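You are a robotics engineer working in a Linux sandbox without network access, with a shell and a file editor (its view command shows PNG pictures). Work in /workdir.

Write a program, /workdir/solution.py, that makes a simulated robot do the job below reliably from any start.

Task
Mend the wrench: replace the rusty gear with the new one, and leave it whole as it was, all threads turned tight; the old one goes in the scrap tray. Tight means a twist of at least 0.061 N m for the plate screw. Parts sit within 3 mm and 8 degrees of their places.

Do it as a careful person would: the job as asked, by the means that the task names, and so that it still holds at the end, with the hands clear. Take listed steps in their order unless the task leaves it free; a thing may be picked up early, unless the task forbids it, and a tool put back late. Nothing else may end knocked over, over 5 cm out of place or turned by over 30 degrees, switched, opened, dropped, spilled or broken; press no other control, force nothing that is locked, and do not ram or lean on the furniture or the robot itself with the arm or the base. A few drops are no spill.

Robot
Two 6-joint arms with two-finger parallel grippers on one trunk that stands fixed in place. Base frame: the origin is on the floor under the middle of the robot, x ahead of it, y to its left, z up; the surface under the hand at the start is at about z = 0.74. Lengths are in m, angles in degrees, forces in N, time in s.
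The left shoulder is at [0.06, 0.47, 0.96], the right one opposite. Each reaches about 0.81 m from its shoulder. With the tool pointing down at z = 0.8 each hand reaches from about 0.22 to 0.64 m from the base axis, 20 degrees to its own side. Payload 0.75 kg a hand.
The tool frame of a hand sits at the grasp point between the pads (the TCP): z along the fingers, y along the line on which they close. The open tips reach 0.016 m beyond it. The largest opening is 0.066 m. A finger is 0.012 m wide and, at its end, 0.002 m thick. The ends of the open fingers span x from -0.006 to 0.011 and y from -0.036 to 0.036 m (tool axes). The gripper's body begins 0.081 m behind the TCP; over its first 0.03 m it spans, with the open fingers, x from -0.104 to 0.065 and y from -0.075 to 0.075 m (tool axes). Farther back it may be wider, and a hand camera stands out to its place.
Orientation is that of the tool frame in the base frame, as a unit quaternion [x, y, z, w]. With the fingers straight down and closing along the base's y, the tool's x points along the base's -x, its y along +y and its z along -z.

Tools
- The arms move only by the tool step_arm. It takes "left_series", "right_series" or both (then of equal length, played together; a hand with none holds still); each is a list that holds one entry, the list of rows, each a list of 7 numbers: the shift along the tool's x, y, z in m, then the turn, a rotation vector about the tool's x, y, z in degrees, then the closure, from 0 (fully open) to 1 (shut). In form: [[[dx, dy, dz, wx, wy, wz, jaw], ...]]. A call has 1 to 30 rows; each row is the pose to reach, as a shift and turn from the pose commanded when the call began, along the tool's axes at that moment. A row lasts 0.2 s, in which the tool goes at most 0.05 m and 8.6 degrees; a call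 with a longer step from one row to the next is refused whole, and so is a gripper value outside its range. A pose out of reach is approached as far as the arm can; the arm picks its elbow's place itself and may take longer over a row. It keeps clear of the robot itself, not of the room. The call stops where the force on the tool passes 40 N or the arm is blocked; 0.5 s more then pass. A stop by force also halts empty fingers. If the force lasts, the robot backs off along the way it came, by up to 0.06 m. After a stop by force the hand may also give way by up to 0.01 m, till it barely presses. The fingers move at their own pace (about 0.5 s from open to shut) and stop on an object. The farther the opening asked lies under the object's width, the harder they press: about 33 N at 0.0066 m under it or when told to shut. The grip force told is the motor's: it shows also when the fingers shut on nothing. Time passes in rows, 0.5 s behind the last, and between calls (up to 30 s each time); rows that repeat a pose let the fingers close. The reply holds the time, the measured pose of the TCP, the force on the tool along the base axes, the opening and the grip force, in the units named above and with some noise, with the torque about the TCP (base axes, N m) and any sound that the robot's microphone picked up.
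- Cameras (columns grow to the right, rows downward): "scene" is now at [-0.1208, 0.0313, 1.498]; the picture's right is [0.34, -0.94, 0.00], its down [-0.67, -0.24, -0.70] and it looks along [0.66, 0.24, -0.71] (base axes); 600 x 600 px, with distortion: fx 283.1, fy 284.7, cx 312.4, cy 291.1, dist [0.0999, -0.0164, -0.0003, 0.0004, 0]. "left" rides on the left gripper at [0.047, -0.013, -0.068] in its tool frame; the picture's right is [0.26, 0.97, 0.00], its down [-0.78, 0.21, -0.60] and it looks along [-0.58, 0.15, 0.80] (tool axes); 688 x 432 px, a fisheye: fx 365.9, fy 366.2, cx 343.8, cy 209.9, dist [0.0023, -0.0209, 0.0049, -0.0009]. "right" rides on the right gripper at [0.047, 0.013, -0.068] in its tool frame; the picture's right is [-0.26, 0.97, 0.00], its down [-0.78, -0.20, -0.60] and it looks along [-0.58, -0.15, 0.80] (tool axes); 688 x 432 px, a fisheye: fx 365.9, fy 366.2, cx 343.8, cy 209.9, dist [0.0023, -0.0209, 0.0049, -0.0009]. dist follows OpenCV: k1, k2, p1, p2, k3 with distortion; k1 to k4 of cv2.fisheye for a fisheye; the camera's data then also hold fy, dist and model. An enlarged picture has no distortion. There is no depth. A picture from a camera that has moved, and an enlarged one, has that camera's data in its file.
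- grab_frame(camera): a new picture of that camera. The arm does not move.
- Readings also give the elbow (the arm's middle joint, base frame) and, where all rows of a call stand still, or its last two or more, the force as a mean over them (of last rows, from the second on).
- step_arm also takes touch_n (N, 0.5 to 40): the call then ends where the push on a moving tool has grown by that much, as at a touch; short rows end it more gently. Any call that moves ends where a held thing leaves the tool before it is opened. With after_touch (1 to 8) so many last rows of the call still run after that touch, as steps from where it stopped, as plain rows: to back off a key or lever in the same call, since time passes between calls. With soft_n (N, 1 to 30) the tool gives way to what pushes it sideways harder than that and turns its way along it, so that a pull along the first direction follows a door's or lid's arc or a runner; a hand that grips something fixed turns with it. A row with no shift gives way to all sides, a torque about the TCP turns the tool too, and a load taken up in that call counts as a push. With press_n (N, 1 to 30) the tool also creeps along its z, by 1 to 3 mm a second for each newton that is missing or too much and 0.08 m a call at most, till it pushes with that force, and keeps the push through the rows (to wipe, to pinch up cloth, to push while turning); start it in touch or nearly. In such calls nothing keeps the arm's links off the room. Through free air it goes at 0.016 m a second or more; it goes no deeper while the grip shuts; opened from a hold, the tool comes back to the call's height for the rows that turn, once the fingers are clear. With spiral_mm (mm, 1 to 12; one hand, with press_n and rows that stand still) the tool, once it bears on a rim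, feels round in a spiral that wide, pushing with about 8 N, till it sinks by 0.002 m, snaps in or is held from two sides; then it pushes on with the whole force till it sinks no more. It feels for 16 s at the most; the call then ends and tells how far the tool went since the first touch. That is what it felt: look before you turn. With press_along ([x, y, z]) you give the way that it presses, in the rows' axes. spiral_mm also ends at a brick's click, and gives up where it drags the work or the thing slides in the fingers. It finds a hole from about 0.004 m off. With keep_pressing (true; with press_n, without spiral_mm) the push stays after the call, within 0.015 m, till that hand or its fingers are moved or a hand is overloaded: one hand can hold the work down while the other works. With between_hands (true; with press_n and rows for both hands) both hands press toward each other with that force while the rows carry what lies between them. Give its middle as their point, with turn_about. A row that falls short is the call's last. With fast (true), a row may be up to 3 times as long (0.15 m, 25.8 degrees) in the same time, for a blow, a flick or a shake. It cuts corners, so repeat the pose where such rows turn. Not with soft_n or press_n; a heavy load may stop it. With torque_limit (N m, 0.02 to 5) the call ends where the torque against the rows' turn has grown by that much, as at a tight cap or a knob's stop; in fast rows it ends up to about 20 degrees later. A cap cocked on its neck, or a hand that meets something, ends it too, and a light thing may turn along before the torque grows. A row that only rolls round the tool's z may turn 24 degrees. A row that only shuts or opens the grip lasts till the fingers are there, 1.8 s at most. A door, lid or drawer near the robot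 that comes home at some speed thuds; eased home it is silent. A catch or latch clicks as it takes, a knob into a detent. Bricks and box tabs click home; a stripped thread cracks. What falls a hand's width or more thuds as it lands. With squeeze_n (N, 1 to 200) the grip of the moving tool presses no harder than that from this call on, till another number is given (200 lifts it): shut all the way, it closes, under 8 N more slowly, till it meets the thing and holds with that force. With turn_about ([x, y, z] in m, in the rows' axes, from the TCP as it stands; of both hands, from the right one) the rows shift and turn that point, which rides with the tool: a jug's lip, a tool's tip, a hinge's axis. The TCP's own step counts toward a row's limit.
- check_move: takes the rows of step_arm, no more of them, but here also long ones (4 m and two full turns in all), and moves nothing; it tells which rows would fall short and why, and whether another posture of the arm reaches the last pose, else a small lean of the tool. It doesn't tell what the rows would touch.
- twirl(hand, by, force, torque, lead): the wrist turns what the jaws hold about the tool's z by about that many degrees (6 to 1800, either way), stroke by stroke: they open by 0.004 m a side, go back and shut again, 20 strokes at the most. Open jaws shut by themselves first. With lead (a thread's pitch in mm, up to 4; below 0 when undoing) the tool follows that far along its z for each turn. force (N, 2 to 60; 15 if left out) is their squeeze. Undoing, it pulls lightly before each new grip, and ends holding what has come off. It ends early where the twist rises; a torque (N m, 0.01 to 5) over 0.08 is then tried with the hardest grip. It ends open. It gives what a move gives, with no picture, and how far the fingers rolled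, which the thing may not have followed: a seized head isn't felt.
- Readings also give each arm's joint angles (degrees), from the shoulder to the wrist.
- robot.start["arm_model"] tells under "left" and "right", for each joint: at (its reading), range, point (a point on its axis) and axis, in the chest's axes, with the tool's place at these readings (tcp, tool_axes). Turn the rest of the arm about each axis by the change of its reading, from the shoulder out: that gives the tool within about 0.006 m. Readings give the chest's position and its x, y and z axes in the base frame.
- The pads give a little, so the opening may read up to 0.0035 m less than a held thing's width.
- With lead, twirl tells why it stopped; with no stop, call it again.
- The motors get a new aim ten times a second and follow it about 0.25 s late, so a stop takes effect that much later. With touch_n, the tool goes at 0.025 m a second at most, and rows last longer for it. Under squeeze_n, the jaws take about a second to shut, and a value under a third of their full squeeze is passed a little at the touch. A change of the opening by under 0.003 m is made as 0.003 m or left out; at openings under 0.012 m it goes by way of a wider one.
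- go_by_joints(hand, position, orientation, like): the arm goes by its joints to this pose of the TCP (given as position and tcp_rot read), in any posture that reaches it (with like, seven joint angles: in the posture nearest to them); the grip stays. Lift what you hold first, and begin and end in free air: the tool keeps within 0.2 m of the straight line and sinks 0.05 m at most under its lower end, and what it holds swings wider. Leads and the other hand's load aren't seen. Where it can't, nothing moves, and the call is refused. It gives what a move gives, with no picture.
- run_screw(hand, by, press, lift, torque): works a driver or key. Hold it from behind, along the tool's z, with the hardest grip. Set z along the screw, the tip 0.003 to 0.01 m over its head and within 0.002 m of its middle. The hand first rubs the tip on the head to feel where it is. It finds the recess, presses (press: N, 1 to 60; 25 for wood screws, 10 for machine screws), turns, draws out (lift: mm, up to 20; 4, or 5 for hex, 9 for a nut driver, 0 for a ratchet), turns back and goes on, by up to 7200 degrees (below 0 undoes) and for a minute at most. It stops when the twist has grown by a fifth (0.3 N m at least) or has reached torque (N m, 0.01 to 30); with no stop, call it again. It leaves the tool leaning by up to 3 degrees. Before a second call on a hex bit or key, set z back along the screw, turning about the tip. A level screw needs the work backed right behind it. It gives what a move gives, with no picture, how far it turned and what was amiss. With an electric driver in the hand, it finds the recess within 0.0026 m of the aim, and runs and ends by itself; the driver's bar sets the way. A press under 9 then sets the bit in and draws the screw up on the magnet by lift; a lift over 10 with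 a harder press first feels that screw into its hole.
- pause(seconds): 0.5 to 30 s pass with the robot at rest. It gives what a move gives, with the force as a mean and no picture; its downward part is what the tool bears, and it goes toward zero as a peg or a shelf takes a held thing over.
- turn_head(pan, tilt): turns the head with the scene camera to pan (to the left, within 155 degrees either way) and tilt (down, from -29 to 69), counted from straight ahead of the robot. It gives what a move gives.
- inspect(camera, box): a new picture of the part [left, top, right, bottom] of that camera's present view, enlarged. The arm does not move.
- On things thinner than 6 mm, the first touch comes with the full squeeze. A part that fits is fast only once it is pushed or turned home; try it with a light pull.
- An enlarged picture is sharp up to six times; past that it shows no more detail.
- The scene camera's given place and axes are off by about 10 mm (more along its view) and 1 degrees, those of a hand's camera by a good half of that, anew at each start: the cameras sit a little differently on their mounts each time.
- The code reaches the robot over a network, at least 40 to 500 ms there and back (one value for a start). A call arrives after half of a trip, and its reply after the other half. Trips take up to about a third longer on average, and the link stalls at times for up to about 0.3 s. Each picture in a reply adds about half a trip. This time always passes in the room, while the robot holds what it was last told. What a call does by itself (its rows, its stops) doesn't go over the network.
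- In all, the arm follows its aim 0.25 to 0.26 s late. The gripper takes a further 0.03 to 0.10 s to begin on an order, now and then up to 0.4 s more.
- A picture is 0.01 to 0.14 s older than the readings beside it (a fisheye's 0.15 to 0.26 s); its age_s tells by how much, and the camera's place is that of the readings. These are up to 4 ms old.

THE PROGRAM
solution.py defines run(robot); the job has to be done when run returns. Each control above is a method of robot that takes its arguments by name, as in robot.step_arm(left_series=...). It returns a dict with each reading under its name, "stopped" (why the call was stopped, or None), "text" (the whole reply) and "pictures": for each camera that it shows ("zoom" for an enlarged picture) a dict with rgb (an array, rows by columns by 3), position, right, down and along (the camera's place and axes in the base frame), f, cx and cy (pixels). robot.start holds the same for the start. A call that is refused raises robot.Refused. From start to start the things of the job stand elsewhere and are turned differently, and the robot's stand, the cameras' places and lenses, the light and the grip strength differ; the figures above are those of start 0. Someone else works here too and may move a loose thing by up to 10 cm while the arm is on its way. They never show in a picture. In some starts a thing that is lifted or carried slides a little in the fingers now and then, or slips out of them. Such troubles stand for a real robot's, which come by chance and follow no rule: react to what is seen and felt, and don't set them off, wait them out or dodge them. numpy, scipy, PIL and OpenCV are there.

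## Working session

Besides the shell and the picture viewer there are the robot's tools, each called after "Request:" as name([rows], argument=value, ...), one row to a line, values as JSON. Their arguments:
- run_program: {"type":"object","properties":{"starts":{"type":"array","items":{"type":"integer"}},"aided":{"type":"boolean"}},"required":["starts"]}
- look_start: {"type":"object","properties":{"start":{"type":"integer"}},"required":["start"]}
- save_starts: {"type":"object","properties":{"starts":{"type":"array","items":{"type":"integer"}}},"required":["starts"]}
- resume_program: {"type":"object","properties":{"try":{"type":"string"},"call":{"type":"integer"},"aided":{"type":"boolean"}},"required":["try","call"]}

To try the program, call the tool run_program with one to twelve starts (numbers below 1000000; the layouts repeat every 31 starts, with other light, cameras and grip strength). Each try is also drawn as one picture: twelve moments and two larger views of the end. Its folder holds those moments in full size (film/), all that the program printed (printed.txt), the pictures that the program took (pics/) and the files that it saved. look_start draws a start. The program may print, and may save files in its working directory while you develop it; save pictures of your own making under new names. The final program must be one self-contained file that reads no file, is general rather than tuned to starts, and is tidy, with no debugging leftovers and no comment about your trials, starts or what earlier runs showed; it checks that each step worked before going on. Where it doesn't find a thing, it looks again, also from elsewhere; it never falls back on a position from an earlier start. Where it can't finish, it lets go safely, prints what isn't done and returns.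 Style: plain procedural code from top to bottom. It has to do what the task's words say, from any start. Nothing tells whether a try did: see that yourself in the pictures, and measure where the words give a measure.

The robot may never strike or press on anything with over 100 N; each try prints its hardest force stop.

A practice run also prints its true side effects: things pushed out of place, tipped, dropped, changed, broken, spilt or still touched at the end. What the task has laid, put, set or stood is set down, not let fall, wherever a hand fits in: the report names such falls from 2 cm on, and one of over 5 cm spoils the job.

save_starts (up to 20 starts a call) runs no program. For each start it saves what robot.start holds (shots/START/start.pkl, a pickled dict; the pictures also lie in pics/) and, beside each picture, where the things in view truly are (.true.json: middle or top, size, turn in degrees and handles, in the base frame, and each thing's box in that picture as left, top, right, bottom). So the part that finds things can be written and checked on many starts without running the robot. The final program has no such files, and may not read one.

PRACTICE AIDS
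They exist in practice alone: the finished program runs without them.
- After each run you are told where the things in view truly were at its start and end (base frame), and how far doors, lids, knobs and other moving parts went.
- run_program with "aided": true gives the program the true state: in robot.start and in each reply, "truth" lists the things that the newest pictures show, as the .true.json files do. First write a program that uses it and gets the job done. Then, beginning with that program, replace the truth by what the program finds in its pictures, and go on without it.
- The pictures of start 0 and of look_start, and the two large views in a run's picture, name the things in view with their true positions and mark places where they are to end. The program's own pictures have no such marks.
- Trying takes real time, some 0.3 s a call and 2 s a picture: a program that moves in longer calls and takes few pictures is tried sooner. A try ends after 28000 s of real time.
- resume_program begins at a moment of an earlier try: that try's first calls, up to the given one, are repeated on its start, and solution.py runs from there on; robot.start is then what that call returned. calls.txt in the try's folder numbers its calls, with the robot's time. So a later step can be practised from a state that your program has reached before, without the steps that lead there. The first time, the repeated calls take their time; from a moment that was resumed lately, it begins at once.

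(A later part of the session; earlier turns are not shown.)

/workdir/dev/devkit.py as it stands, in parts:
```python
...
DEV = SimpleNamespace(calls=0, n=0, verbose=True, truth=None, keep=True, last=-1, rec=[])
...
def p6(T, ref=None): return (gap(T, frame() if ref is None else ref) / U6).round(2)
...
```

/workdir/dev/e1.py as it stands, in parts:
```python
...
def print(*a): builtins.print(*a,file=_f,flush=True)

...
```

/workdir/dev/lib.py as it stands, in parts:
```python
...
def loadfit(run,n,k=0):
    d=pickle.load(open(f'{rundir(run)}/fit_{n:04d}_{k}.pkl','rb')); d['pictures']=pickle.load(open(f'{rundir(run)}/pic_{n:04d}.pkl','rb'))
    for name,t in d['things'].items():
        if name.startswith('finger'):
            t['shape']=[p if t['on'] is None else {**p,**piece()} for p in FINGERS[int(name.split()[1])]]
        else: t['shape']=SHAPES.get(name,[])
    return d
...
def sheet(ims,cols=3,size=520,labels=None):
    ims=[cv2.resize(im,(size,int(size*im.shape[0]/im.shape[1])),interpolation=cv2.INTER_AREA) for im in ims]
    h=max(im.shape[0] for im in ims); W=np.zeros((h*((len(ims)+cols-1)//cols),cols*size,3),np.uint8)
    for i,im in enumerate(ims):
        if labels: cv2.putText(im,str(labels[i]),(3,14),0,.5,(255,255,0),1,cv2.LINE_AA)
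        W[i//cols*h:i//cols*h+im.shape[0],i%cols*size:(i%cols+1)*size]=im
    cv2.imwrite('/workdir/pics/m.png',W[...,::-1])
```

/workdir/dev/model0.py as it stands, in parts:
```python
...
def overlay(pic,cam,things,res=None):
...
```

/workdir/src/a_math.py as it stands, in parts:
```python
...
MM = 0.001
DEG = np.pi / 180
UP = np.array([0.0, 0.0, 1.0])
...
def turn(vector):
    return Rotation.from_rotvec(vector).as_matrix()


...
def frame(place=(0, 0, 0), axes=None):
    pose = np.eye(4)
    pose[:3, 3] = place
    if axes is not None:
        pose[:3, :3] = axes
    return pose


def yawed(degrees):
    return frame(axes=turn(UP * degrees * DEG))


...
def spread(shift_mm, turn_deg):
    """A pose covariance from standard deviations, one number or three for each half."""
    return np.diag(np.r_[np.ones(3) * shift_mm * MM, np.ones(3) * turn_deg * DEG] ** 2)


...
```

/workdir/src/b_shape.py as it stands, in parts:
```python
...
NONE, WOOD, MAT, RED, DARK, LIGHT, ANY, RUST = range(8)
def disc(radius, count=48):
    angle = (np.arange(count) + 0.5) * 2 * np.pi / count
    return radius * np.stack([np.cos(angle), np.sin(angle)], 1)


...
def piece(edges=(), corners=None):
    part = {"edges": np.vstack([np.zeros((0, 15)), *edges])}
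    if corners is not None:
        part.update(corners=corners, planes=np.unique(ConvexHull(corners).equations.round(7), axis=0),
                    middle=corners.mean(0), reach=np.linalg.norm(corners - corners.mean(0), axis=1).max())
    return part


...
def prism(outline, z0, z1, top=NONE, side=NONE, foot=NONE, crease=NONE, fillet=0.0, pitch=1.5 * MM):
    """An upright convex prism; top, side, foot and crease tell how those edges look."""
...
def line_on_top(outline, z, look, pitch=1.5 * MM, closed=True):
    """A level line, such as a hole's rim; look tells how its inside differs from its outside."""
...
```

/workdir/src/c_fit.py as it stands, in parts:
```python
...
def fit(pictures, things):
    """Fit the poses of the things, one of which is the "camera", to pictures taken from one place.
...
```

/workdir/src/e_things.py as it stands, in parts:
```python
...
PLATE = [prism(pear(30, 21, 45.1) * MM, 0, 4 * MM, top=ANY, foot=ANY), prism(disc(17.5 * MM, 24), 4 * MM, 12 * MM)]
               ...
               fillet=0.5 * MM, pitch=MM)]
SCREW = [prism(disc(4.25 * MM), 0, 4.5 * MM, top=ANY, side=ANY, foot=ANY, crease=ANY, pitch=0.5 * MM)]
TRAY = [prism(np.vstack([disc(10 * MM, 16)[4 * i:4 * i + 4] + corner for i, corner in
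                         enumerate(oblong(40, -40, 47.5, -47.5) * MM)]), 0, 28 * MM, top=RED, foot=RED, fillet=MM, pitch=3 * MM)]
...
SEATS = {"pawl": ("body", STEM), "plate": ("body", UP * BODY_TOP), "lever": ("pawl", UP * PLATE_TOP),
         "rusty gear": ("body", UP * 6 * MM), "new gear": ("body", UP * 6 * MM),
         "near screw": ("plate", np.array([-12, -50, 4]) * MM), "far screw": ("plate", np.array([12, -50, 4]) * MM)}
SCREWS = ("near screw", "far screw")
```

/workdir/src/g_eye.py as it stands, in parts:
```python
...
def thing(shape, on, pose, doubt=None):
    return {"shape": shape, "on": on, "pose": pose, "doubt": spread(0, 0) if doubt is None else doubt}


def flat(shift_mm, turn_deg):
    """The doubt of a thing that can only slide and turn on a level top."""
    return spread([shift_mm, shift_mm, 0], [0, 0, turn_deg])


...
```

View /workdir/pics/m.png

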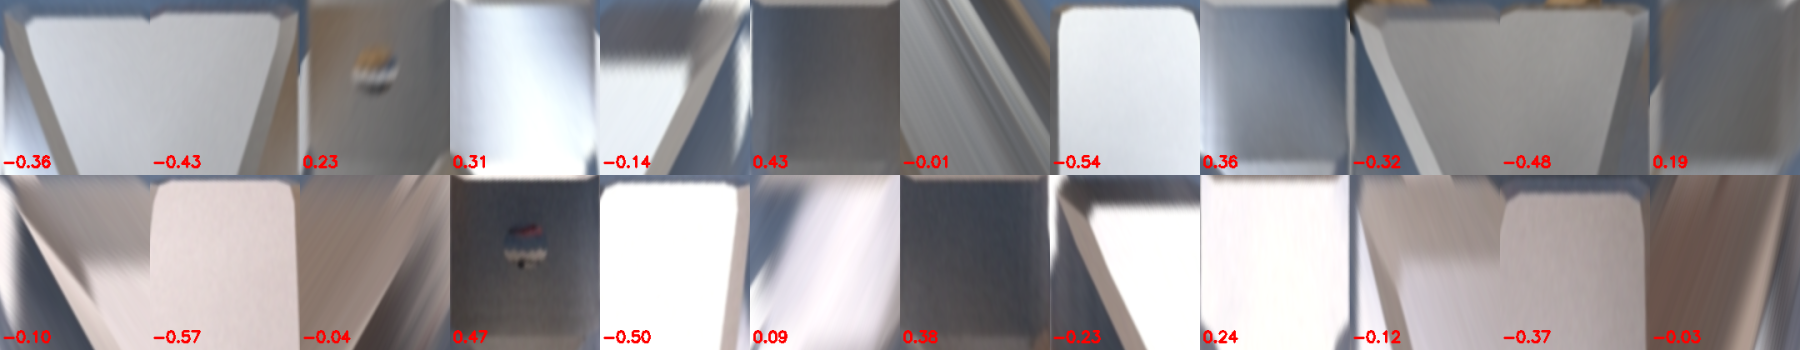

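```bash
cd /workdir; python3 - <<'E'
s=open('src/e_things.py').read()
s=s.replace('''SCREW = [prism(disc(4.25 * MM), 0, 4.5 * MM, top=ANY, side=ANY, foot=ANY, crease=ANY, pitch=0.5 * MM)]''',
'''SCREW = [prism(disc(4.25 * MM, 32), 0, 4.5 * MM, top=ANY, side=ANY, foot=ANY, crease=ANY, fillet=0.4 * MM, pitch=0.5 * MM),
         prism(disc(2.45 * MM, 16), -12.5 * MM, 0, side=ANY, pitch=0.5 * MM), line_on_top(disc(2.15 * MM, 24), 4.5 * MM, ANY, 0.5 * MM)]''')
open('src/e_things.py','w').write(s)
E
cat > dev/t21.py <<'E'
exec(open('/workdir/dev/lib.py').read())
DEV.verbose=False
def bare(shape): return [{**p,**piece()} for p in shape]
ims=[];L=[]
def guesses(hole):
    G=[frame(hole+UP*h*MM) for h in (0,2.5,5,8.5)]
    for tilt,n in ((13,6),(26,12),(39,16)):
        for a in np.arange(n)*360/n:
            G.append(frame(hole-UP*3.7*MM)@frame(axes=turn(yawed(a)[:3,0]*tilt*DEG))@frame(UP*12.5*MM))
    return G
for run,ns in (('020_start3',(516,519,522,525)),('021_start0',(70,73,77,25))):
  for n in ns:
    d=loadfit(run,n); T=d['things']; res=d['result']; p=d['pictures'][-1]
    for k in T: T[k]={**T[k],'pose':res[k]['pose'],'doubt':spread(0,0)}
    T['plate']=thing(PLATE,'body',frame(UP*.028),flat(.7,1))
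    for s in SCREWS: T.pop(s,None)
    T['plate']={**T['plate'],'pose':fit([p],T)['plate']['pose'],'doubt':spread(0,0)}
    B={k:{**t,'shape':bare(t['shape'])} for k,t in T.items() if k not in('board',)}
    for s in SCREWS:
        t=time.time(); hole=SEATS[s][1]
        R=[fit([p],{**B,s:thing(SCREW,'plate',g,spread(.8,4))})[s] for g in guesses(hole)]
        sc=np.array([r['shown']*(r['share']-.4) for r in R]); o=np.argsort(-sc); b=R[o[0]]
        print(run,n,s,o[:4],sc[o[:4]].round(),'upright',sc[:4].round(),p6(b['pose'],frame(hole)),'%.2f'%b['share'],b['shown'],'%.1fs'%(time.time()-t))
        T[s]=thing(SCREW,'plate',b['pose'])
    ims.append(overlay(p,T,{k:t for k,t in T.items()})); L.append(n)
for run,n in (('021_start0',66),('021_start6',73),('021_start0',5),('021_start6',5)):
    d=loadfit(run,n); cam=d['result']['camera']['pose']
    T={'camera':thing([],None,cam),'tray':thing(TRAY,None,frame([.07,.21,0]),flat(5,5))}
    r=fit(d['pictures'],T); print(p6(r['tray']['pose']),r['tray']['share'],r['tray']['shown']); ims.append(overlay(d['pictures'][-1],T,r)); L.append(n)
sheet(ims,4,480,L)
E
python3 dev/t21.py
```

```text
020_start3 516 near screw [16 30  0 31] [ 19.   0.  -2. -10.] upright [ -2. -13. -17. -18.] [ -0.51   6.36   6.79 -28.14  -1.21   0.3 ] 0.73 56 1.5s
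020_start3 516 far screw [24 11 23  5] [37. 33. 33. 13.] upright [-1.  1.  9.  6.] [ 3.82 -5.95  5.26 30.28 24.88 -2.54] 0.74 110 1.5s
020_start3 519 near screw [30 16  0 31] [25. 23. 18.  2.] upright [ 18. -13. -14. -22.] [ -0.48   6.17   6.36 -36.04  -1.15   0.34] 0.84 56 1.4s
020_start3 519 far screw [24 11 23  7] [30. 29. 25. 11.] upright [8. 9. 4. 4.] [ 3.6  -5.92  5.36 26.   22.72 -1.53] 0.68 109 1.4s
020_start3 522 near screw [16 17 30 19] [23. 16. -4. -5.] upright [-10.  -7. -14. -16.] [ -0.59   5.74   7.06 -27.12  -6.32   1.74] 0.65 93 1.4s
020_start3 522 far screw [24 11 10 21] [34. 29. 10.  4.] upright [ -5.  -8. -12. -13.] [ 3.84 -5.02  5.41 31.49 25.01 -2.68] 0.73 104 1.3s
020_start3 525 near screw [30 16  0  1] [28. 25. 11.  5.] upright [11.  5. -4. -1.] [ -0.85   6.96   5.1  -39.61  -2.15   0.04] 0.65 112 1.4s
020_start3 525 far screw [11 24 23 10] [31.  9.  1. -7.] upright [-17. -14. -18. -17.] [ 3.54 -5.65  6.98 28.82 16.51 -0.62] 0.79 78 1.4s
021_start0 70 near screw [0 1 7 2] [33. 23.  8.  7.] upright [33. 23.  7. -2.] [-0.03 -0.14 -0.36  1.39  0.17  0.06] 0.83 76 1.4s
021_start0 70 far screw [0 1 2 8] [30. 12. 11.  7.] upright [30. 12. 11.  5.] [ 0.02 -0.12 -0.44  1.73  2.24  0.08] 0.79 77 1.3s
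021_start0 73 near screw [0 1 9 2] [22. 20.  5. -3.] upright [22. 20. -3. -6.] [ 0.2  -0.04 -0.73 -0.92  1.46  0.29] 0.68 78 1.4s
021_start0 73 far screw [ 0  1  9 19] [29. 22.  5. -1.] upright [ 29.  22.  -5. -10.] [ 0.2  -0.02 -0.61 -0.08  2.46 -0.14] 0.77 78 1.3s
021_start0 77 near screw [0 1 2 4] [25. -0. -1. -1.] upright [25. -0. -1. -9.] [-0.03 -0.52 -0.75 -1.82  0.11  0.08] 0.72 79 1.3s
021_start0 77 far screw [0 1 4 2] [25.  1.  0. -4.] upright [25.  1. -4. -5.] [ 0.3  -0.44 -0.71 -0.88 -1.3   0.31] 0.72 78 1.4s
021_start0 25 near screw [0 5 1 2] [25. 12.  5. -1.] upright [25.  5. -1. -5.] [-0.14  0.   -0.45 -0.9   0.92  0.04] 0.74 74 1.3s
021_start0 25 far screw [1 0 2 4] [33. 32. 16. 10.] upright [32. 33. 16.  6.] [ 0.08 -0.36  1.65  1.88  0.15  0.17] 0.85 74 1.4s
[ 75.2  215.22   0.     0.     0.     0.1 ] 0.8894009216589862 217
[ 75.1  215.16   0.     0.     0.     0.19] 1.0 202
[ 76.67 215.9    0.     0.     0.    -0.09] 0.9873417721518988 79
[ 76.62 215.9    0.     0.     0.     0.06] 1.0 74
```

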